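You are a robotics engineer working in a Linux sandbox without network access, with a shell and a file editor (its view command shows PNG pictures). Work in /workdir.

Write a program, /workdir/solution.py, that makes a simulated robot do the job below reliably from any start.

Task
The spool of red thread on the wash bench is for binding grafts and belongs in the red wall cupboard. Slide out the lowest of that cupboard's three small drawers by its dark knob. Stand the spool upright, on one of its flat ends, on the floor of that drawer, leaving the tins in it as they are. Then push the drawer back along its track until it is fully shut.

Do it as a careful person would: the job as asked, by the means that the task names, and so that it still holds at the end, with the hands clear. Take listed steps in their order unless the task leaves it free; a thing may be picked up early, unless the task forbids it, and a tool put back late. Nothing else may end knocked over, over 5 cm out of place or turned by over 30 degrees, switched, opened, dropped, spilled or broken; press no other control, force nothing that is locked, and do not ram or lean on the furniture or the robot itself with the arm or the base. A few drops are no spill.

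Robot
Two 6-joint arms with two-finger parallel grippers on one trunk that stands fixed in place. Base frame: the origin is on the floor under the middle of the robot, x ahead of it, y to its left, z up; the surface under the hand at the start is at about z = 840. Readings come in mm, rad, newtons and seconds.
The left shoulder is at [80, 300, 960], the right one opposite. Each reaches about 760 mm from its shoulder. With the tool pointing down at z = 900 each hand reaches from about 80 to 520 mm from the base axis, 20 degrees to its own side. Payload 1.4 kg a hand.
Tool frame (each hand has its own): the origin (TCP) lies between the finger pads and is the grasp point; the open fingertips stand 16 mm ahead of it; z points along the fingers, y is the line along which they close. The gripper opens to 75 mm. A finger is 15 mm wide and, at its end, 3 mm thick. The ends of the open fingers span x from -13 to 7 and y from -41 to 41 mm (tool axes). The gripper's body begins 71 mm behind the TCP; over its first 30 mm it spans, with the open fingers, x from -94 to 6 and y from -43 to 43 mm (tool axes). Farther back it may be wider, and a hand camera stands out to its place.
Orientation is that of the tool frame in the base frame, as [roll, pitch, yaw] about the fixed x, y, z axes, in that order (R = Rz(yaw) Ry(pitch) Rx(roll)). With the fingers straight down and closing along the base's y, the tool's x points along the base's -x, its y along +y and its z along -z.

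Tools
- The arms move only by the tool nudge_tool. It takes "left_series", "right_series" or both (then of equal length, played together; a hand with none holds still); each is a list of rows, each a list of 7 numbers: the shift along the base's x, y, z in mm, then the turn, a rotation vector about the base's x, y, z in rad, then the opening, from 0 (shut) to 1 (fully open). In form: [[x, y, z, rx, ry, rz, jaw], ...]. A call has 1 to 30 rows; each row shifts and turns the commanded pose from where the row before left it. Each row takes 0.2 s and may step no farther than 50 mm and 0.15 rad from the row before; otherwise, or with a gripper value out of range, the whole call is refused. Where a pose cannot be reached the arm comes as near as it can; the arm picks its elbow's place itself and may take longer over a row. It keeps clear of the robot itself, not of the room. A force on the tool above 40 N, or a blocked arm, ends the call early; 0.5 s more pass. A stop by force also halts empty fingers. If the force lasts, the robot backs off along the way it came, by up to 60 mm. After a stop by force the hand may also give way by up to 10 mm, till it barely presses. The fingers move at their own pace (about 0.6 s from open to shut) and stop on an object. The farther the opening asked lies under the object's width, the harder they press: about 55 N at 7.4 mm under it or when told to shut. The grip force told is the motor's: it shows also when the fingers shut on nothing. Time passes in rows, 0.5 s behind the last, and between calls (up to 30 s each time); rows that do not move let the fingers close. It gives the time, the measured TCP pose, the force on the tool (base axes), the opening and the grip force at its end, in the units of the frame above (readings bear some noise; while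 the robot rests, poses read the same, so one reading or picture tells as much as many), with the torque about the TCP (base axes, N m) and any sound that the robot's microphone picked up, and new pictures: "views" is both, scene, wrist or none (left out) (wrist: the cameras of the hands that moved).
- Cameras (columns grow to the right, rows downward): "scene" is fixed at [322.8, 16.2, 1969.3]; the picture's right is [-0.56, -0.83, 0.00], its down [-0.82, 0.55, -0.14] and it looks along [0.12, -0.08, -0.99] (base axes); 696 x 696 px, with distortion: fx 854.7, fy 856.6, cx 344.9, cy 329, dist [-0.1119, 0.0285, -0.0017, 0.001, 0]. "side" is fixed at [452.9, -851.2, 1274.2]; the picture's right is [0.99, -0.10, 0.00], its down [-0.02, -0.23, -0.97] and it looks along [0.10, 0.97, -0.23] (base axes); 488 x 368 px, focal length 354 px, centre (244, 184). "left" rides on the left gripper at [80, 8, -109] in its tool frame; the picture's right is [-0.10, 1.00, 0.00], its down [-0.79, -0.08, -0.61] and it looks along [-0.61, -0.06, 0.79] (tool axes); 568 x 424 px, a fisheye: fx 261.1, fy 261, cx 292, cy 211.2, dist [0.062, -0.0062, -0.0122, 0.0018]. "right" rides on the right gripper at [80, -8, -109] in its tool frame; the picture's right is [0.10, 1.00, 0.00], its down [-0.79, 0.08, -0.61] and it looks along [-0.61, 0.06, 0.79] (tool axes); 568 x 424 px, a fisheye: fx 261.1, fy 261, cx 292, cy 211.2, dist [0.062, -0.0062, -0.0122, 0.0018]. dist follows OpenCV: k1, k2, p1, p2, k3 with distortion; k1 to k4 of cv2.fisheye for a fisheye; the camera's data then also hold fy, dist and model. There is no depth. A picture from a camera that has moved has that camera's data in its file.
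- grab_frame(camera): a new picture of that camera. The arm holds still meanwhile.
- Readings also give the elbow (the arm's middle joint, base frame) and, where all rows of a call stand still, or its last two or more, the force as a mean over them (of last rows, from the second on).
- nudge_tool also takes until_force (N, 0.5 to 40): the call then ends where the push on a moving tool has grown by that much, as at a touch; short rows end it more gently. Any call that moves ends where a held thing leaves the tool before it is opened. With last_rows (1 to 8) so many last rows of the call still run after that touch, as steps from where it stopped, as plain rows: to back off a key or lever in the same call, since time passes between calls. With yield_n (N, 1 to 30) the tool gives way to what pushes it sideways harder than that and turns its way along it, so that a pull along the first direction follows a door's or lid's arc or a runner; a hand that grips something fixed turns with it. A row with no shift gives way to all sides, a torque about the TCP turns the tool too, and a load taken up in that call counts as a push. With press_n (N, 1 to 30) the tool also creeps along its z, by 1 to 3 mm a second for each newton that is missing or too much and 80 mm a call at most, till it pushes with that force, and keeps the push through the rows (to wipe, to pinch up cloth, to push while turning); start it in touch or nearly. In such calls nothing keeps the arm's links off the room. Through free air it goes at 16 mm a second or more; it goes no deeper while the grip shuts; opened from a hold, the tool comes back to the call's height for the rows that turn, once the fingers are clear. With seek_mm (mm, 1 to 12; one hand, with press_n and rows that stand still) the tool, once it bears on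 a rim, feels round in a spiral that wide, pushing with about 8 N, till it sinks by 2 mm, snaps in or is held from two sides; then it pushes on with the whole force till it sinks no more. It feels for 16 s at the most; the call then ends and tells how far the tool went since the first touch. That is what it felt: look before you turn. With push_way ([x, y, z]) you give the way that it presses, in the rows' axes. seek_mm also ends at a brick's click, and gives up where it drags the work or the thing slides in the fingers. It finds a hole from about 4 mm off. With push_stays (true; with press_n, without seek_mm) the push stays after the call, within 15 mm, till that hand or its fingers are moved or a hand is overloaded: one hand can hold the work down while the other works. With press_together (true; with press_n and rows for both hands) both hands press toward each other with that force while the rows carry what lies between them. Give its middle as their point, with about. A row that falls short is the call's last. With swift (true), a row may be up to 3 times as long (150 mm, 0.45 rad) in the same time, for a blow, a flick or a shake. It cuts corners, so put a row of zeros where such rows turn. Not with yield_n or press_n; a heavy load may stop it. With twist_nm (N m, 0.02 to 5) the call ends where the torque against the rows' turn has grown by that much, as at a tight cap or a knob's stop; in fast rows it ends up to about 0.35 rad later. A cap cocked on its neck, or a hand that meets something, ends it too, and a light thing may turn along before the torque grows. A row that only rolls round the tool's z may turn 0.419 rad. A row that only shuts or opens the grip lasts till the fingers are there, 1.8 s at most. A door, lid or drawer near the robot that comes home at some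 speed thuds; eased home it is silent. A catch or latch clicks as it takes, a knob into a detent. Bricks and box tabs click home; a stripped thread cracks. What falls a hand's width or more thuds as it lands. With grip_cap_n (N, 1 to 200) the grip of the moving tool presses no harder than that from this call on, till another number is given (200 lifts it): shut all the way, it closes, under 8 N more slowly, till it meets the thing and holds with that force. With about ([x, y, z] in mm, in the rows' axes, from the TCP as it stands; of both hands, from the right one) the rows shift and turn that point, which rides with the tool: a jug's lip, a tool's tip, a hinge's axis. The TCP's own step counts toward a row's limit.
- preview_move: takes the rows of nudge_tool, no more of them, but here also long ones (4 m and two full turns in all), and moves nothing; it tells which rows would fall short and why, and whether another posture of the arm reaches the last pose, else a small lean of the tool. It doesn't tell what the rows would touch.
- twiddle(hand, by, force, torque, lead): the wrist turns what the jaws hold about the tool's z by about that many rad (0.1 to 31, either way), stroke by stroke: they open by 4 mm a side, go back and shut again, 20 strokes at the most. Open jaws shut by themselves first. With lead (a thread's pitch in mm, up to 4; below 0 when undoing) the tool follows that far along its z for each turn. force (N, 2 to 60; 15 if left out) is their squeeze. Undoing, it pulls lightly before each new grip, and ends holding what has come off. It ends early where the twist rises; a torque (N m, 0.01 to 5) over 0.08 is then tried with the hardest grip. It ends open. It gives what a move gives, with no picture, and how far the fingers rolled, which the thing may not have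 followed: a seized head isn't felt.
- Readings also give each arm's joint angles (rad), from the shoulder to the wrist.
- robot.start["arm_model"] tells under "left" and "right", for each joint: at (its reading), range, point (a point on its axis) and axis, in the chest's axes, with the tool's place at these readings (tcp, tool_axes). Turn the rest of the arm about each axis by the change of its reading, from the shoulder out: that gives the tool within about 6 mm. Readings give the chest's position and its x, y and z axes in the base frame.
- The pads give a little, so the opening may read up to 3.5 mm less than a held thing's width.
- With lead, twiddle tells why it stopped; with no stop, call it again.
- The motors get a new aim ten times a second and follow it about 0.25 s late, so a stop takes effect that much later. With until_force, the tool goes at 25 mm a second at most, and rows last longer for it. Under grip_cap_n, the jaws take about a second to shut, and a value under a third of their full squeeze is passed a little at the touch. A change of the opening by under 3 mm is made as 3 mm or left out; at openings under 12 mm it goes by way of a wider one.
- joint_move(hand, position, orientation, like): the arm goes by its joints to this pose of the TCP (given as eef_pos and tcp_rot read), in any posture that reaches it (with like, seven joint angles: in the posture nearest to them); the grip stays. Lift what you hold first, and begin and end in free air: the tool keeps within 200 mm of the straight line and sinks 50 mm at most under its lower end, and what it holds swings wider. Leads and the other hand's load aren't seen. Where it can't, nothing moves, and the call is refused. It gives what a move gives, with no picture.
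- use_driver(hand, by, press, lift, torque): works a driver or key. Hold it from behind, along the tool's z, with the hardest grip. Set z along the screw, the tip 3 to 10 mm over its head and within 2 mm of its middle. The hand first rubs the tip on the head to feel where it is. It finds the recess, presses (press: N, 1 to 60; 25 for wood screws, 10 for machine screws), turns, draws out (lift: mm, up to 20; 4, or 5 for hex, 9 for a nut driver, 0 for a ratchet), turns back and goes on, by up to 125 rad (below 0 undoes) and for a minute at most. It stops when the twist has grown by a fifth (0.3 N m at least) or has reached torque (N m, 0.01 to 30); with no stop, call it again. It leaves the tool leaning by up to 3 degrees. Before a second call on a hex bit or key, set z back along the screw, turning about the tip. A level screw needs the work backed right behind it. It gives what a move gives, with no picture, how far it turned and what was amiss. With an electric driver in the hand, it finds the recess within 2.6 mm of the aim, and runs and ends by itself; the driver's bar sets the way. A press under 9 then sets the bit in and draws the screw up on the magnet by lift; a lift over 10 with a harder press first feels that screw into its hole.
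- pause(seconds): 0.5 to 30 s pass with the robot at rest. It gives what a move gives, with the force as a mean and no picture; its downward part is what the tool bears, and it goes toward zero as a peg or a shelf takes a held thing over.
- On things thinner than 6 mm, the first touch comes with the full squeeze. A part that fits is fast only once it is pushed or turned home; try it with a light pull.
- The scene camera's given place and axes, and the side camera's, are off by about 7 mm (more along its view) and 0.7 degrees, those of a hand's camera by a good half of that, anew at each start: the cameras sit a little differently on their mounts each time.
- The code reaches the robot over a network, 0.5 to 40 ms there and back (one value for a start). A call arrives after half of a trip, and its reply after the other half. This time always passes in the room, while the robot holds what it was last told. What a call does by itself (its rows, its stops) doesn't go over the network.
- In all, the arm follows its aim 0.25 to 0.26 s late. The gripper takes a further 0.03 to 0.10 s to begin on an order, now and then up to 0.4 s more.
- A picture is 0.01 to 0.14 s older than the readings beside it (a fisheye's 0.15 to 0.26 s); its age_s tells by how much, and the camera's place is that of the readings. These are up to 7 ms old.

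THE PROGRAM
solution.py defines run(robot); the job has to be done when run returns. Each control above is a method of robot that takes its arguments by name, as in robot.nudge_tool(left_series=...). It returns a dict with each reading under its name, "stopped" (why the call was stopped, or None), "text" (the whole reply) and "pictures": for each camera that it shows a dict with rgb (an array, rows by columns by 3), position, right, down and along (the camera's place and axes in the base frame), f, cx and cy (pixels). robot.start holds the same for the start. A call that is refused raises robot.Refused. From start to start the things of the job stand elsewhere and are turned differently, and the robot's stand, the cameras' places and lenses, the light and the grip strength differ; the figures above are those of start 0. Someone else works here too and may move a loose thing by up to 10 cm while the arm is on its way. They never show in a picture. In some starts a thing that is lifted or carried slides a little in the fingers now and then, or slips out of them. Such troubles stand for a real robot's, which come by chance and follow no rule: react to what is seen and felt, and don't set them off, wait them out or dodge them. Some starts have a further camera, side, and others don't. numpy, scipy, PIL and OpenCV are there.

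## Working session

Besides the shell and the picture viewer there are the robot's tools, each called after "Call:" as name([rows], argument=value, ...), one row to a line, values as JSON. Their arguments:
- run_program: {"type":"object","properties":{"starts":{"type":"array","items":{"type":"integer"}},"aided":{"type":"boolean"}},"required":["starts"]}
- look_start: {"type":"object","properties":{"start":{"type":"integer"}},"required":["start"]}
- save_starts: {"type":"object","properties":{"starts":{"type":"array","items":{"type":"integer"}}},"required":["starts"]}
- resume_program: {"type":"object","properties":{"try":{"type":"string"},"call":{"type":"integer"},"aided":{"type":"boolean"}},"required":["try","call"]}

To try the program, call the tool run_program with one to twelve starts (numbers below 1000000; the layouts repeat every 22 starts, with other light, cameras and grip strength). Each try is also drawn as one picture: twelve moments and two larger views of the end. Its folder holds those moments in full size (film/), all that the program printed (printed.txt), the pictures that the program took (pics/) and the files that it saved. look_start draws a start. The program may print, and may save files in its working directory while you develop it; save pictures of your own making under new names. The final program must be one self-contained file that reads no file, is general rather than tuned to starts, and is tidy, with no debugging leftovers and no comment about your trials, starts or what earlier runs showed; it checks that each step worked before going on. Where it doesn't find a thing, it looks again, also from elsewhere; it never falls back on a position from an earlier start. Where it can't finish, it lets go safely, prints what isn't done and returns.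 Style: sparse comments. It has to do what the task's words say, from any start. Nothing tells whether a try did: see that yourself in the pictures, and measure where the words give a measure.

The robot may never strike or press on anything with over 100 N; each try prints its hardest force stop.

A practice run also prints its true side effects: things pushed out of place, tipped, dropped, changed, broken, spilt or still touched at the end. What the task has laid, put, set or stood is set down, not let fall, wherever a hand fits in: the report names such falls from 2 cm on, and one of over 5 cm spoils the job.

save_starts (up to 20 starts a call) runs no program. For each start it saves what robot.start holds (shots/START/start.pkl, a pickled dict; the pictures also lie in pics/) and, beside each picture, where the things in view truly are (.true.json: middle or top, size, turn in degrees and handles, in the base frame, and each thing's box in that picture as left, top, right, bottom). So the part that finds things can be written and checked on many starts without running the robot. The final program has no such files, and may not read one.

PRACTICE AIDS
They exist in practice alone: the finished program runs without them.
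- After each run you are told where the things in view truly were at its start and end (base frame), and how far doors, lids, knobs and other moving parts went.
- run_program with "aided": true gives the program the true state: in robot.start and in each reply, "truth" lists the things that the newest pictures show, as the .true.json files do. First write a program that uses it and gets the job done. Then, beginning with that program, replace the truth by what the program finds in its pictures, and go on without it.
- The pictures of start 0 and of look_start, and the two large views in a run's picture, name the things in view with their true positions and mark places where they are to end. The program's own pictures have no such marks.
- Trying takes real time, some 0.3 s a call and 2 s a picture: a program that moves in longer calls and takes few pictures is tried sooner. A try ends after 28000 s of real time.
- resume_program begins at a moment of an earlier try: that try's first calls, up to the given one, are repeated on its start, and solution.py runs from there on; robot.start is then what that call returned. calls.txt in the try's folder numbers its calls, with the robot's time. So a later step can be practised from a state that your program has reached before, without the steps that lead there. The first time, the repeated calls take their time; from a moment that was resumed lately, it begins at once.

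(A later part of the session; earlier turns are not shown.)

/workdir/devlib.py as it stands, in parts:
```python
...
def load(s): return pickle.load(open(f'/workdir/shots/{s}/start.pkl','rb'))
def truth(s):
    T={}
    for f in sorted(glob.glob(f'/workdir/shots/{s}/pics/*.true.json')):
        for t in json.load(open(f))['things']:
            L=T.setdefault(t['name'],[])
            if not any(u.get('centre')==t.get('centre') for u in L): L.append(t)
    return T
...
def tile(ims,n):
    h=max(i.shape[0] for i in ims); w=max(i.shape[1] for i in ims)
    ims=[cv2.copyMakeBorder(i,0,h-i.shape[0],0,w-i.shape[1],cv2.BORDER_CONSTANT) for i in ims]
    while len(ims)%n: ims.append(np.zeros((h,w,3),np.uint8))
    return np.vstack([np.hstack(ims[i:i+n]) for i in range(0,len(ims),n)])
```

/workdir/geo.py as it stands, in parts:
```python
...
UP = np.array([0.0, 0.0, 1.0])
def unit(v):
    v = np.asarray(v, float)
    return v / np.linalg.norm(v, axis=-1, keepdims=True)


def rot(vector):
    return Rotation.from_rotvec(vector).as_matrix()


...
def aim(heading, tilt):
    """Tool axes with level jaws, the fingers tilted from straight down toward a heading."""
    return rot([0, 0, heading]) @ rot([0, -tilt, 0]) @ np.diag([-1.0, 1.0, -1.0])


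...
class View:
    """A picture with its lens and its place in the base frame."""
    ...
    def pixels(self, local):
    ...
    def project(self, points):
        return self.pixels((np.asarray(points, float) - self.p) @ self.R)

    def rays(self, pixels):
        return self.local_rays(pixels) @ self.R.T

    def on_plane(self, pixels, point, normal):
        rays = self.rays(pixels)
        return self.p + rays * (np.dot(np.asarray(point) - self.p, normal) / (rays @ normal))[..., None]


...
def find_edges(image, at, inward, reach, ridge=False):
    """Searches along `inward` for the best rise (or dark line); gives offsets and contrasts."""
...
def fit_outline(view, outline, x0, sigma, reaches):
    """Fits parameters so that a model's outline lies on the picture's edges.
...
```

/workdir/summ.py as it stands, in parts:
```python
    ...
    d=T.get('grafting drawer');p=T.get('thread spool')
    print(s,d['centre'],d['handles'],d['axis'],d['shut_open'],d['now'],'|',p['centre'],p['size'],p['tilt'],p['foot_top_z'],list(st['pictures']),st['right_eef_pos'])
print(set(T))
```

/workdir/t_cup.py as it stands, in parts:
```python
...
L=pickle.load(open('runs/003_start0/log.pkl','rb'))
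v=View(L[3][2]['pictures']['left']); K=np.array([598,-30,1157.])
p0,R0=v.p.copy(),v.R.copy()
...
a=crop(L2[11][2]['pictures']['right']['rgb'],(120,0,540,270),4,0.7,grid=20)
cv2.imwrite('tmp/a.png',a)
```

Call:
run_program(starts=[0])

```text
start 0: the program ran to its end; ended at 17 s after 10 calls; force stops 0; side effects: none; picture: runs/006_start0/film.png
truly, at the start (base frame, mm): grafting drawer middle [692.0, -30.0, 1158.0], slid to 0.0 (shut 0.0, open 158.0); thread spool middle [549.0, -297.0, 862.0], turned 16.0 degrees; soap tablet middle [393.0, -300.0, 849.0], turned -66.0 degrees; soap tablet middle [393.0, -355.0, 849.0], turned -54.0 degrees; soap tablet middle [323.0, -300.0, 849.0], turned -90.0 degrees; soap tablet middle [323.0, -355.0, 849.0], turned -78.0 degrees; well pump switch middle [476.0, 325.0, 752.0], turned to -30.0 degrees (shut -30.0, open 30.0); priming cock middle [515.0, 432.0, 830.0], turned to -0.0 degrees (shut 0.0, open 90.0); peg drawer middle [523.0, -456.0, 702.0], slid to 0.0 (shut 0.0, open 360.0); dish cloth middle [440.0, -616.0, 841.0], its own corners [[308.0, -544.0, 841.0], [309.0, -548.0, 843.0], [569.0, -548.0, 843.0], [570.0, -547.0, 841.0]], 53% lying open; pot of basil middle [710.0, -521.0, 965.0], turned -90.0 degrees; suction valve middle [335.0, 600.0, 580.0], turned to 90.0 degrees (shut 0.0, open 90.0)
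truly, at the end (base frame, mm): grafting drawer middle [692.0, -30.0, 1158.0], slid to 0.0 (shut 0.0, open 158.0); thread spool middle [549.0, -297.0, 862.0], turned 16.0 degrees; well pump switch middle [476.0, 325.0, 752.0], turned to -30.0 degrees (shut -30.0, open 30.0); priming cock middle [515.0, 432.0, 830.0], turned to -0.0 degrees (shut 0.0, open 90.0); thimble drawer middle [736.0, -562.0, 1276.0], slid to 0.0 (shut 0.0, open 115.0); elastic drawer middle [736.0, -448.0, 1276.0], slid to 0.0 (shut 0.0, open 115.0); buckle drawer middle [736.0, -678.0, 1276.0], slid to 0.0 (shut 0.0, open 115.0); washing-up liquid middle [720.0, -530.0, 1472.0], turned -90.0 degrees; button drawer middle [736.0, -333.0, 1276.0], slid to 0.0 (shut 0.0, open 115.0); ribbon drawer middle [736.0, -793.0, 1276.0], slid to 0.0 (shut 0.0, open 115.0); spray bottle middle [720.0, -370.0, 1495.0], turned -90.0 degrees; pot of basil middle [710.0, -521.0, 965.0], turned -90.0 degrees; dish cloth middle [440.0, -616.0, 841.0], its own corners [[308.0, -544.0, 841.0], [309.0, -548.0, 843.0], [569.0, -548.0, 843.0], [570.0, -547.0, 841.0]], 53% lying open; wool drawer middle [736.0, -908.0, 1276.0], slid to 0.0 (shut 0.0, open 115.0); soap tablet middle [393.0, -355.0, 849.0], turned -54.0 degrees; suction valve middle [335.0, 600.0, 580.0], turned to 90.0 degrees (shut 0.0, open 90.0)
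truly, parts that move: grafting drawer slides from 0 (shut) to 158 (open) mm: 0 at the start, 0 to 0 on the way, 0 at the end; well pump switch turns from -30 (shut) to 30 (open) degrees: -30 at the start, -30 to -30 on the way, -30 at the end; priming cock turns from 0 (shut) to 90 (open) degrees: -0 at the start, -0 to -0 on the way, -0 at the end; peg drawer slides from 0 (shut) to 360 (open) mm: 0 at the start, 0 to 0 on the way, 0 at the end; suction valve turns from 0 (shut) to 90 (open) degrees: 90 at the start, 90 to 90 on the way, 90 at the end; button drawer slides from 0 (shut) to 115 (open) mm: 0 at the start, 0 to 0 on the way, 0 at the end; elastic drawer slides from 0 (shut) to 115 (open) mm: 0 at the start, 0 to 0 on the way, 0 at the end; thimble drawer slides from 0 (shut) to 115 (open) mm: 0 at the start, 0 to 0 on the way, 0 at the end
 right t 2.0 cmd [ 367.7 -297.6 1034.5] err [ 0.  -0.8  1. ] rot [-0.   0.2  0.2] F [2.5 0.  1.8] gap 75.0 q [ 0.005 -0.318  1.981  0.782  1.573  0.002] None
 right t 4.3 cmd [ 500 -400 1180] err [-0.9 -0.2 -1. ] rot [-0.1  0.4  0.1] F [-1.7  1.  -1.1] gap 30.4 q [-0.353 -0.211  1.997 -0.208  1.216 -0.003] None
 right t 6.2 cmd [ 540 -590 1200] err [-1.4  1.1  2. ] rot [-0.9 -0.6 -0.1] F [-3.5  3.7 -3.2] gap 30.4 q [-0.745  0.309  1.375 -0.127  0.827 -0.007] None
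 right t 9.7 cmd [ 540 -635 1215] err [-0.7  2.4  6.2] rot [-0.1 -0.3  0.1] F [0.3 1.2 1. ] gap 30.4 q [-0.745  0.307  1.473 -0.216  0.824 -1.567] None
 right t 13.3 cmd [ 540 -590 1200] err [-0.8  2.1  0.4] rot [-0.5 -0.  -0.2] F [-3.   3.9 -2.2] gap 30.4 q [-0.742  0.311  1.37  -0.11   0.833 -0.009] None
 right t 16.8 cmd [ 540 -545 1215] err [ 0.8 -3.7 -5.5] rot [0.1 0.5 0. ] F [ 2.2 -3.4  1.8] gap 30.4 q [-0.75   0.321  1.485 -0.223  0.82   1.564] None
```

```bash
cd /workdir; cat > t_rect.py <<'E'
from geo import *
from devlib import *
L=pickle.load(open('runs/006_start0/log.pkl','rb'))
ims=[]
for i,(plane,val) in ((0,('y',0)),(2,('x',6))):
    v=View(L[i][2]['pictures']['side']); o=L[i+1][2]
    p=np.array(o['right_eef_pos']); R=Rotation.from_euler('xyz',o['right_tcp_rot']).as_matrix()
    print((v.p-p)@R)
    k=3; zs=np.arange(-260,40,1/k); us=np.arange(-150,120,1/k) if plane=='y' else np.arange(-135,135,1/k)
    Z,U=np.meshgrid(zs,us); P=np.stack([U,0*U+val,Z],-1) if plane=='y' else np.stack([0*U+val,U,Z],-1)
    px=v.project(P@R.T+p).astype(np.float32)
    im=cv2.remap((255*(v.rgb[:,:,::-1]/255.)**.5).astype(np.uint8),px[...,0],px[...,1],cv2.INTER_CUBIC)
    for z in range(-240,40,20):
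        X=int((z-zs[0])*k); cv2.putText(im,str(z),(X-15,15),0,.4,(0,255,255),1)
        for u in range(-120,120,20): cv2.circle(im,(X,int((u-us[0])*k)),1,(0,255,255),-1)
    for u in range(-120,120,20): cv2.putText(im,str(u),(2,int((u-us[0])*k)+4),0,.4,(0,255,255),1)
    ims.append(im)
cv2.imwrite('tmp/a.png',tile(ims,2))
E
python3 t_rect.py
```

```text
[ -68.87305947 -263.59154085  -84.46668735]
[218.5500078  -52.97868458 -86.53943073]
```

View /workdir/tmp/a.png

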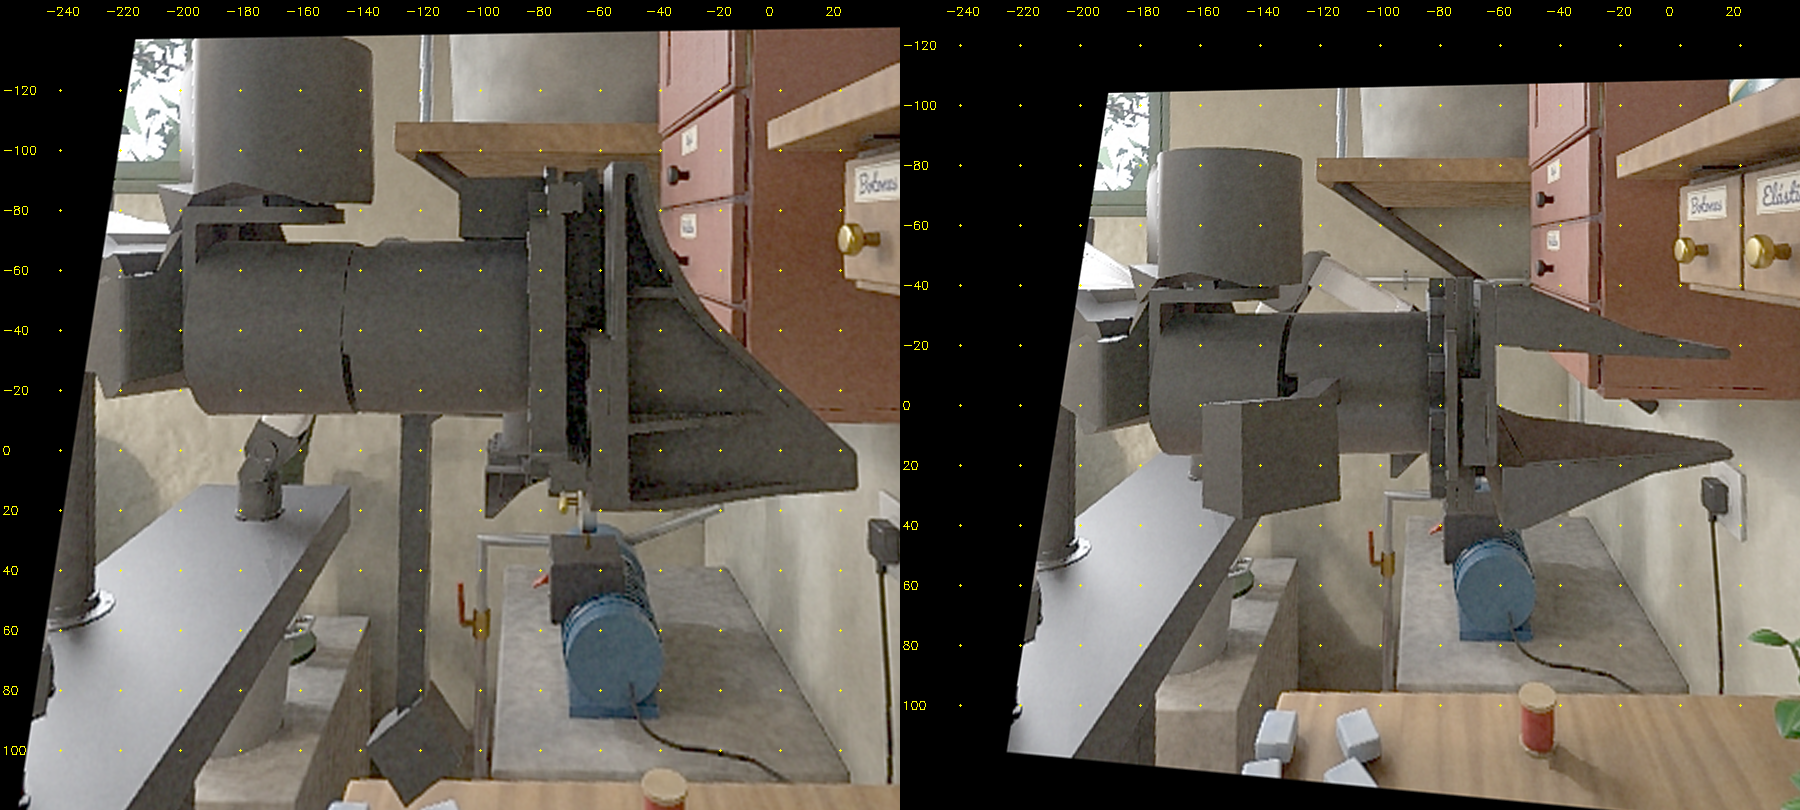

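```bash
cd /workdir
cat > t_cup2.py <<'E'
from geo import *
from devlib import *
from scipy.optimize import least_squares
L=pickle.load(open('runs/003_start0/log.pkl','rb')); L2=pickle.load(open('runs/005_start0/log.pkl','rb'))
K=np.array([598,-30,1157.])
views=[(View(L[i][2]['pictures']['left']),0) for i in (1,2,3,5)]+[(View(L2[i][2]['pictures'][L2[i][1]]),157.6) for i in (7,10,11,12,9,13)]
def groups(m,cam,out):
    F,lw,l0,l1,kr,kx,ka,gz,pitch=m[:9]
    lab=[];T=[];S=[];kn=[];kT=[];kS=[];gp=[]
    for i in range(3):
        o=np.array([-out*(i==0),0,pitch*i])
        for y in np.linspace(-.85,.85,7):
            lab+=[o+[F,y*lw,l0],o+[F,y*lw,l1]];T+=[[0,1,0]]*2;S+=[[0,0,1],[0,0,-1]]
        for t in (.2,.4,.6,.8):
            lab+=[o+[F,-lw,l0+t*(l1-l0)],o+[F,lw,l0+t*(l1-l0)]];T+=[[0,0,1]]*2;S+=[[0,1,0],[0,-1,0]]
        c=o+[kx,0,0]; ax=np.array([ka,kr,kr]); e=(cam-c)/ax; d=np.linalg.norm(e); e/=d
        u=unit(np.cross(e,[0.01,1,0])); w=np.cross(e,u)
        for a in np.arange(14)*2*np.pi/14:
            r=np.cos(a)*u+np.sin(a)*w; kn.append(c+ax*(e/d+r*np.sqrt(1-1/d**2))); kT.append(unit(ax*np.cross(e,r))); kS.append(unit(ax*r))
        if i<2 and (i or not out):
            for y in np.linspace(-155,155,20): gp.append([F+1,y,gz+pitch*i])
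    n=len(gp)
    return [(np.array(lab),np.array(T,float),np.array(S,float),False),(np.array(kn),np.array(kT),np.array(kS),False),(np.array(gp),np.tile([0,1.,0],(n,1)),np.tile([0,0,1.],(n,1)),True)]
m=np.array([22,35,25,49,10.5,4.5,4.5,57.5,88.5])
def pose(v,x): return rot(x[3:])@v.R, v.p+x[:3]-K
def ol(v,x,m,out,imgs):
    R,c=pose(v,x)
    return [(im,(P-c)@R,T@R,S@R,rg,np.ones(len(P))) for im,(P,T,S,rg) in zip(imgs,groups(m,c,out))]
X=[np.zeros(6) for v in views]
for it in range(3):
    obs=[];ims=[]
    for j,(v,out) in enumerate(views):
        f=cv2.GaussianBlur(v.rgb.astype(np.float32),(0,0),0.6); imgs=[f[...,1:].mean(2),f[...,0],f[...,0]]
        if it==0:
            best=None
            for a in (-.04,-.02,0,.02,.04):
              for b in (-.04,-.02,0,.02,.04):
                x0=np.r_[0,0,0,v.R@[a,b,0]]*(1 if v.fisheye else .3)
                x,sh=fit_outline(v,lambda x:ol(v,x,m,out,imgs),x0,np.array([8,8,8,.04,.04,.04]),(5,3))
                if best is None or sh[0]+sh[1]>best[0]: best=(sh[0]+sh[1],x)
            X[j]=best[1]
        x,sh=fit_outline(v,lambda x:ol(v,x,m,out,imgs),X[j],np.array([8,8,8,.04,.04,.04]),(3,2)); X[j]=x
        print(j,x[:3].round(1),np.degrees(x[3:]).round(1),np.round(sh,2))
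        o=[]
        for g in ol(v,x,m,out,imgs):
            at=v.pixels(g[1]); n=unit((v.pixels(g[1]+g[2])-at)[:,::-1]*[1,-1]); n*=np.sign(np.sum(n*(v.pixels(g[1]+g[3])-at),1))[:,None]
            off,c=find_edges(g[0],at,n,2,g[4]); o.append((at+off[:,None]*n,n,np.clip(c/.08-.4,0,1)))
        obs.append(o)
    def r(z):
        res=[]
        for j,(v,out) in enumerate(views):
            x=z[9+6*j:15+6*j]
            res+=[np.sum((v.pixels(g[1])-f[0])*f[1],1)*f[2]/.3 for g,f in zip(ol(v,x,z[:9],out,[0,0,0]),obs[j])]+[x/[8,8,8,.04,.04,.04]]
        return np.concatenate(res+[[(z[8]-88.5)/.05,(z[5]-z[6])/.05]])
    z=least_squares(r,np.r_[m,np.ravel(X)],loss='cauchy',max_nfev=8,x_scale=np.r_[np.ones(9),np.tile([1,1,1,.005,.005,.005],len(views))]).x; m=z[:9]; X=list(z[9:].reshape(-1,6)); print(m.round(2))
out=[]
for (v,o),x in zip(views,X):
    v.R,v.p=rot(x[3:])@v.R,v.p+x[:3]-K; out.append(v)
pickle.dump(out,open('tmp/cal_views.pkl','wb'))
E
time python3 t_cup2.py
```

```text
0 [ 6.6 -0.1 -7.3] [ 0.9 -0.7  1.7] [1.   0.86 0.88]
1 [ 5.5 -2.9 -6.3] [ 0.5 -0.4  1.6] [0.98 0.79 0.8 ]
2 [ 5.4 -4.5 -5.4] [ 0.4 -0.1  1.6] [0.86 0.62 0.66]
3 [ 7.  -5.2 -5.4] [ 0.3 -0.3  1.6] [0.77 0.52 0.67]
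4 [ 6.4 -0.8 -4.2] [ 0.9 -0.4  1.8] [0.68 0.48 0.  ]
5 [ 6.4 -2.   6. ] [-1.9 -1.2  1.3] [0.89 0.62 0.88]
6 [ 7.8 -1.9  5.1] [-2.1 -1.1  1.4] [1.   0.67 0.84]
7 [ 7.1 -2.4  5.4] [-2.4 -1.2  0.7] [0.91 0.62 0.96]
8 [  9.2   0.2 -14.8] [ 0.3 -0.2  0.6] [0.97 0.4  0.6 ]
9 [-8.9 -2.8 -4.5] [ 0.4  0.3 -0.4] [0.88 0.93 1.  ]
[23.98 35.22 23.74 48.12 11.06  7.41  7.4  57.36 88.48]
0 [ 2.8  0.5 -4.4] [0.9 0.1 1.6] [0.98 0.95 0.88]
1 [ 2.  -2.5 -5. ] [0.6 0.4 1.5] [0.98 0.93 0.8 ]
2 [ 4.1 -4.2 -5.9] [0.5 0.4 1.5] [0.89 0.88 0.65]
3 [ 2.6 -4.7 -6.2] [0.4 0.6 1.6] [0.74 0.84 0.69]
4 [ 6.3 -0.5 -6.8] [ 1.  -0.4  1.8] [0.65 0.59 0.05]
5 [ 8.2 -4.6  6.3] [-1.9 -1.1  1.5] [0.89 0.76 0.87]
6 [ 9.1 -3.4  5.2] [-2.2 -1.   1.5] [1.   0.88 0.81]
7 [ 9.3 -4.3  5.1] [-2.5 -1.2  1. ] [1.   0.84 0.97]
8 [ 12.5   2.6 -15.9] [ 0.2 -0.1  0.3] [0.97 0.66 0.95]
9 [-10.5   0.9  -6.3] [ 0.4 -0.  -0.7] [0.85 0.83 1.  ]
[24.   35.26 23.69 48.1  11.1   7.63  7.63 57.32 88.48]
0 [ 1.7  0.7 -3.8] [0.9 0.3 1.6] [0.98 0.95 0.88]
1 [ 1.6 -2.5 -4.8] [0.6 0.4 1.5] [0.98 0.93 0.8 ]
2 [ 3.7 -4.1 -5.8] [0.5 0.5 1.5] [0.89 0.88 0.66]
3 [ 2.3 -4.7 -6.2] [0.4 0.7 1.6] [0.74 0.84 0.69]
4 [ 6.  -0.5 -7.1] [ 1.  -0.4  1.8] [0.65 0.59 0.05]
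5 [ 8.4 -4.7  6.3] [-1.9 -1.1  1.5] [0.89 0.76 0.87]
6 [ 9.2 -3.5  5.2] [-2.2 -1.   1.5] [1.   0.88 0.81]
7 [ 9.3 -4.4  5.1] [-2.5 -1.2  1. ] [1.   0.88 0.97]
8 [ 11.5   2.8 -15.6] [ 0.2 -0.1  0.3] [0.97 0.66 0.95]
9 [-10.2   1.7  -6.6] [ 0.4 -0.1 -0.7] [0.82 0.83 1.  ]
[24.02 35.26 23.68 48.09 11.1   7.65  7.65 57.31 88.48]
real	0m53.111s
user	0m52.244s
sys	0m0.189s
```

```bash
cd /workdir; python3 - <<'E'
from geo import *
from devlib import *
V=pickle.load(open('tmp/cal_views.pkl','rb'))
sc,sd,w=V[8],V[9],V[6]; F=24-157.6
def tri(obs):
    A=np.zeros((3,3));b=np.zeros(3)
    for v,px in obs:
        d=v.rays(np.array(px,float)); M=np.eye(3)-np.outer(d,d); A+=M; b+=M@v.p
    return np.linalg.solve(A,b).round(1)
print('panel face top R',w.on_plane([161.5,40],[F,0,0],[1,0,0]).round(1),'face top L',w.on_plane([492,149],[F,0,0],[1,0,0]).round(1),'bot L',w.on_plane([499,88],[F,0,0],[1,0,0]).round(1))
print('upper face bot R',w.on_plane([160,100],[24,0,0],[1,0,0]).round(1),w.on_plane([395.5,143],[24,0,0],[1,0,0]).round(1))
for z in (55.8,):
  print('back top edge',[w.on_plane(p,[0,0,z],UP).round(1) for p in ((175,48.5),(300,78),(440,127))])
  print('scene',[sc.on_plane(p,[0,0,z],UP).round(1) for p in ((470,190),(463,183),(151,397),(144,387),(300,284))])
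print('left wall top',[w.on_plane(p,[0,y,0],[0,1,0]).round(1) for y in (150,158) for p in ((400,131),(440,133.5))])
print('side wall',[sd.on_plane(p,[0,y,0],[0,1,0]).round(1) for y in (-158,) for p in ((221,141.5),(304,140.5),(221,175))])
print('far wall',[sd.on_plane(p,[0,y,0],[0,1,0]).round(1) for y in (158,) for p in ((230,128.5),(280,127.7))])
print('front',[sd.on_plane(p,[0,y,0],[0,1,0]).round(1) for y in (-168,) for p in ((215,135),(220,135),(217,179))])
print('scene walls',[sc.on_plane(p,[0,0,43],UP).round(1) for p in ((446,171),(438,176),(358,62),(349,66),(75,240),(67,246))])
print('tins',[sc.on_plane(p,[0,0,4],UP).round(1) for p in ((277,249),(176,317))])
E
```

```text
panel face top R [-133.6 -170.7   54.8] face top L [-133.6  165.4   52.7] bot L [-133.6  167.   -24.7]
upper face bot R [  24.  -170.7   61.4] [ 24.  165.7  60.2]
back top edge [array([-127. , -164. ,   55.8]), array([-122.2,  -94. ,   55.8]), array([-128.1,   45. ,   55.8])]
scene [array([-131.5, -169.2,   55.8]), array([-122.6, -167.6,   55.8]), array([-131.4,  168.3,   55.8]), array([-120.6,  168.9,   55.8]), array([-119.4,    5.1,   55.8])]
left wall top [array([  5.4, 150. ,  43.2]), array([-64.3, 150. ,  43. ]), array([ 12.1, 158. ,  41.8]), array([-59.4, 158. ,  41.6])]
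side wall [array([-120.5, -158. ,   39.2]), array([  38.5, -158. ,   39.2]), array([-121.4, -158. ,  -24.5])]
far wall [array([-78.9, 158. ,  40.3]), array([ 60.7, 158. ,  41.4])]
front [array([-131.8, -168. ,   52.3]), array([-122.6, -168. ,   52.2]), array([-129.5, -168. ,  -30. ])]
scene walls [array([-102.2, -164.8,   43. ]), array([-102.1, -155.9,   43. ]), array([  31.5, -156.4,   43. ]), array([  32.8, -147.1,   43. ]), array([ 31.8, 154.6,  43. ]), array([ 31.2, 163.7,  43. ])]
tins [array([-68.8,   2. ,   4. ]), array([-71.1, 117.1,   4. ])]
```

```bash
cd /workdir
cat > t_place.py <<'E'
from geo import *
def hand(gap):
    P=[]
    for sg in (-1,1):
        for z,e,xi in ((16,3,-8),(5,5,-16),(-10,7,-27),(-20,11,-33),(-30,15.5,-40),(-40,20,-55),(-50,23,-90),(-62,24,-94)):
            for x in (7,xi):
                P+=[[x,sg*gap/2,z],[x,sg*(gap/2+e),z]]
    for z in (-62,-70,-78,-86):
        for y in np.linspace(-43,43,7): P+=[[6,y,z]]
        for y in (-43,43): P+=[[-20,y,z],[-94,y,z]]
    for z in np.arange(-90,-200,-10):
        for a in np.linspace(-1.5,1.5,5): P.append([-44+29*np.cos(a),29*np.sin(a),z])
    for x in np.arange(-15,80,5):
        for y in (-12,4): P+=[[x,y,-118],[x,y,-127]]
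    u,w=np.array([-.61,0,.79]),np.array([-.79,0,-.61])
    for a in (-1,0,1):
        for b in (-1,0,1):
            for c in (-1,1): P.append(np.array([89,-9+13*c,-121])+12.5*(a*u+b*w))
    return np.array(P,float)
def box(P,lo,hi):
    d=np.maximum(np.array(lo)-P,P-np.array(hi)); return np.linalg.norm(np.maximum(d,0),axis=-1)+np.minimum(d.max(-1),0)
H=hand(40); out=157
B=[((24-out,-168,-29),(36-out,168,55.5)),((36-out,-159,-24),(40,-151,42)),((24,-175,59),(240,175,600)),((-out,-11,-11),(24-out,11,11)),((0,-11,77),(24,11,100)),((0,-11,166),(24,11,188))]
def reach(p,R):
    W=p-R@[44,0,166.5]; d=W[:2]-[60,-300]; r=np.linalg.norm(d); z=R[:,2]; l=unit([z[:2]@d/r,z[2]])
    return np.hypot(r-20-74*l[0],W[2]-960-74*l[1])
for K in ([598,-30,1157],[598,20,1157],[648,-30,1157],[648,20,1157]):
  for lim,b in ((511,12),(503,12),(503,18)):
    print(K,lim,b)
    for th in (45,50,55,60,65,70,75,80,85,90):
        best=(-99,)
        for al in (0,5,10,15,20,30):
            R=aim(math.radians(al),math.radians(th)); HH=H@R.T
            for ys in (-120,-110,-100,-90):
                for xs in np.arange(-95,10,2.):
                    p=np.array([xs,ys,26-b])-R@[7,0,5]
                    if reach(p+K,R)>lim: break
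                    c=min(box(HH+p,*x).min() for x in B)
                    if c>best[0]: best=(round(c,1),al,xs,ys)
        print('  ',th,[float(x) for x in best],end='')
    print()
E
time python3 t_place.py
```

```text
[598, -30, 1157] 511 12
   45 [-99.0]   50 [-3.2, 20.0, -85.0, -110.0]   55 [2.4, 10.0, -53.0, -100.0]   60 [11.0, 5.0, -29.0, -90.0]   65 [9.9, 0.0, -29.0, -90.0]   70 [8.8, 0.0, -27.0, -90.0]   75 [6.9, 0.0, -25.0, -90.0]   80 [0.1, 10.0, -19.0, -90.0]   85 [-1.2, 0.0, -87.0, -90.0]   90 [-1.0, 0.0, -87.0, -120.0]
[598, -30, 1157] 503 12
   45 [-99.0]   50 [-5.1, 15.0, -95.0, -120.0]   55 [-1.7, 5.0, -63.0, -120.0]   60 [5.8, 15.0, -31.0, -90.0]   65 [9.9, 0.0, -29.0, -90.0]   70 [8.8, 0.0, -27.0, -90.0]   75 [6.9, 0.0, -25.0, -90.0]   80 [0.1, 10.0, -19.0, -90.0]   85 [-1.2, 0.0, -87.0, -90.0]   90 [-1.0, 0.0, -87.0, -120.0]
[598, -30, 1157] 503 18
   45 [-99.0]   50 [-4.3, 15.0, -85.0, -120.0]   55 [-1.7, 5.0, -55.0, -120.0]   60 [8.2, 5.0, -31.0, -90.0]   65 [8.9, 0.0, -29.0, -90.0]   70 [7.3, 0.0, -27.0, -90.0]   75 [2.8, 5.0, -23.0, -90.0]   80 [-1.2, 5.0, -23.0, -100.0]   85 [-1.2, 0.0, -87.0, -90.0]   90 [-1.0, 0.0, -87.0, -120.0]
[598, 20, 1157] 511 12
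   45 [-99.0]   50 [-99.0]   55 [-2.5, 30.0, -63.0, -120.0]   60 [0.9, 5.0, -51.0, -100.0]   65 [9.9, 0.0, -29.0, -90.0]   70 [8.8, 0.0, -27.0, -90.0]   75 [6.9, 0.0, -25.0, -90.0]   80 [0.1, 10.0, -19.0, -90.0]   85 [-1.2, 0.0, -87.0, -90.0]   90 [-1.0, 0.0, -87.0, -120.0]
[598, 20, 1157] 503 12
   45 [-99.0]   50 [-99.0]   55 [-3.0, 30.0, -81.0, -120.0]   60 [-1.1, 15.0, -47.0, -110.0]   65 [5.7, 10.0, -27.0, -90.0]   70 [8.8, 0.0, -27.0, -90.0]   75 [6.9, 0.0, -25.0, -90.0]   80 [0.1, 10.0, -19.0, -90.0]   85 [-1.2, 0.0, -87.0, -90.0]   90 [-1.0, 0.0, -87.0, -120.0]
[598, 20, 1157] 503 18
   45 [-99.0]   50 [-99.0]   55 [-2.7, 0.0, -95.0, -120.0]   60 [-1.1, 15.0, -41.0, -110.0]   65 [7.0, 0.0, -31.0, -100.0]   70 [7.3, 0.0, -27.0, -90.0]   75 [2.8, 5.0, -23.0, -90.0]   80 [-1.2, 5.0, -23.0, -100.0]   85 [-1.2, 0.0, -87.0, -90.0]   90 [-1.0, 0.0, -87.0, -120.0]
[648, -30, 1157] 511 12
   45 [-99.0]   50 [-99.0]   55 [-4.2, 20.0, -95.0, -120.0]   60 [-1.6, 0.0, -75.0, -110.0]   65 [-0.3, 10.0, -33.0, -100.0]   70 [8.8, 0.0, -27.0, -90.0]   75 [6.9, 0.0, -25.0, -90.0]   80 [0.1, 10.0, -19.0, -90.0]   85 [-1.2, 0.0, -87.0, -90.0]   90 [-1.0, 0.0, -87.0, -120.0]
[648, -30, 1157] 503 12
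   45 [-99.0]   50 [-99.0]   55 [-99.0]   60 [-2.3, 0.0, -93.0, -120.0]   65 [-1.7, 0.0, -71.0, -90.0]   70 [8.8, 0.0, -27.0, -90.0]   75 [6.9, 0.0, -25.0, -90.0]   80 [0.1, 10.0, -19.0, -90.0]   85 [-1.2, 0.0, -87.0, -90.0]   90 [-1.0, 0.0, -87.0, -120.0]
[648, -30, 1157] 503 18
   45 [-99.0]   50 [-99.0]   55 [-99.0]   60 [-2.3, 0.0, -93.0, -120.0]   65 [-1.7, 0.0, -71.0, -90.0]   70 [7.3, 0.0, -27.0, -90.0]   75 [2.8, 5.0, -23.0, -90.0]   80 [-1.2, 5.0, -23.0, -100.0]   85 [-1.2, 0.0, -87.0, -90.0]   90 [-1.0, 0.0, -87.0, -120.0]
[648, 20, 1157] 511 12
   45 [-99.0]   50 [-99.0]   55 [-99.0]   60 [-3.3, 30.0, -87.0, -120.0]   65 [-1.7, 0.0, -71.0, -100.0]   70 [2.7, 10.0, -27.0, -90.0]   75 [6.9, 0.0, -25.0, -90.0]   80 [0.1, 10.0, -19.0, -90.0]   85 [-1.2, 0.0, -87.0, -90.0]   90 [-1.0, 0.0, -87.0, -120.0]
[648, 20, 1157] 503 12
   45 [-99.0]   50 [-99.0]   55 [-99.0]   60 [-4.5, 15.0, -91.0, -120.0]   65 [-1.7, 0.0, -91.0, -120.0]   70 [-1.4, 0.0, -69.0, -90.0]   75 [6.9, 0.0, -25.0, -90.0]   80 [0.1, 10.0, -19.0, -90.0]   85 [-1.2, 0.0, -87.0, -90.0]   90 [-1.0, 0.0, -87.0, -120.0]
[648, 20, 1157] 503 18
   45 [-99.0]   50 [-99.0]   55 [-99.0]   60 [-3.3, 30.0, -87.0, -120.0]   65 [-1.7, 0.0, -71.0, -110.0]   70 [-1.4, 0.0, -69.0, -90.0]   75 [2.8, 5.0, -23.0, -90.0]   80 [-1.2, 5.0, -23.0, -100.0]   85 [-1.2, 0.0, -87.0, -90.0]   90 [-1.0, 0.0, -87.0, -120.0]
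real	0m20.490s
user	0m19.113s
sys	0m0.147s
```

```bash
cd /workdir
python3 - <<'E'
from geo import *
from devlib import *
def feat(c):
    R,G,B=np.moveaxis(c+6.,-1,0); return np.stack([np.log(R/G),np.log(B/G),R],-1)
D={k:[] for k in 'thread cup pot wood soap floor'.split()}; ims=[]
for s in range(40):
    st=load(s); T=truth(s); K=np.array(T['grafting drawer'][0]['handles'][0]); sp=np.array(T['thread spool'][0]['centre'])
    for cam in ('scene','side'):
        v=View(st['pictures'][cam]); f=cv2.GaussianBlur(v.rgb.astype(np.float32),(0,0),1); F=feat(f)
        def at(p,r=0,key=None):
            u=np.round(v.project(p)).astype(int)
            if not(r<=u[0]<f.shape[1]-r and r<=u[1]<f.shape[0]-r): return [np.nan]*3
            w=F[u[1]-r:u[1]+r+1,u[0]-r:u[0]+r+1].reshape(-1,3)
            return w[np.argmax(key(w))] if key else np.median(w,0)
        if cam=='side': D['thread'].append(at(sp,10,lambda w:w[:,0]+w[:,1]))
        D['cup'].append(at(K+[24,-100,90],3))
        if cam=='scene':
            D['wood'].append(at([K[0]+60,K[1]-380,840],5)); D['floor'].append(at([300,K[1]-50,0],3))
            D['soap'].append(max([at(np.array(t['centre'])+[0,0,9],3) for t in T['soap tablet']],key=lambda c:c[2]))
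            if s%3==1 and len(ims)<12:
                Y,X=np.meshgrid(np.arange(-60,-620,-2.),np.arange(900,240,-2.)); px=v.project(np.stack([X,Y,0*X+840],-1)).astype(np.float32)
                ims.append(cv2.remap(v.rgb[:,:,::-1].copy(),px[...,0],px[...,1],1)); cv2.putText(ims[-1],f'{s} {K[:2]}',(3,15),0,.5,(0,255,255))
for k,x in D.items():
    if x: print(k,np.nanpercentile(x,[0,10,50,90,100],axis=0).T.round(2).tolist())
cv2.imwrite('tmp/a.png',tile(ims,6))
E
```

```text
thread [[1.08, 1.12, 1.25, 1.34, 1.42], [-0.31, -0.27, -0.2, -0.14, -0.09], [42.62, 45.37, 56.79, 74.41, 107.24]]
cup [[0.09, 0.45, 0.54, 0.63, 0.73], [-0.39, -0.33, -0.25, -0.16, -0.06], [23.58, 112.64, 122.56, 132.84, 161.59]]
wood [[0.27, 0.3, 0.33, 0.38, 0.58], [-0.55, -0.53, -0.48, -0.45, -0.33], [79.56, 87.22, 93.18, 105.47, 129.53]]
soap [[-0.09, -0.05, -0.01, 0.05, 0.22], [-0.26, -0.05, 0.03, 0.07, 0.11], [50.12, 93.58, 130.23, 160.68, 197.55]]
floor [[0.32, 0.44, 0.48, 0.53, 0.61], [-0.31, -0.28, -0.25, -0.21, -0.17], [53.57, 90.46, 99.94, 108.42, 118.9]]
```

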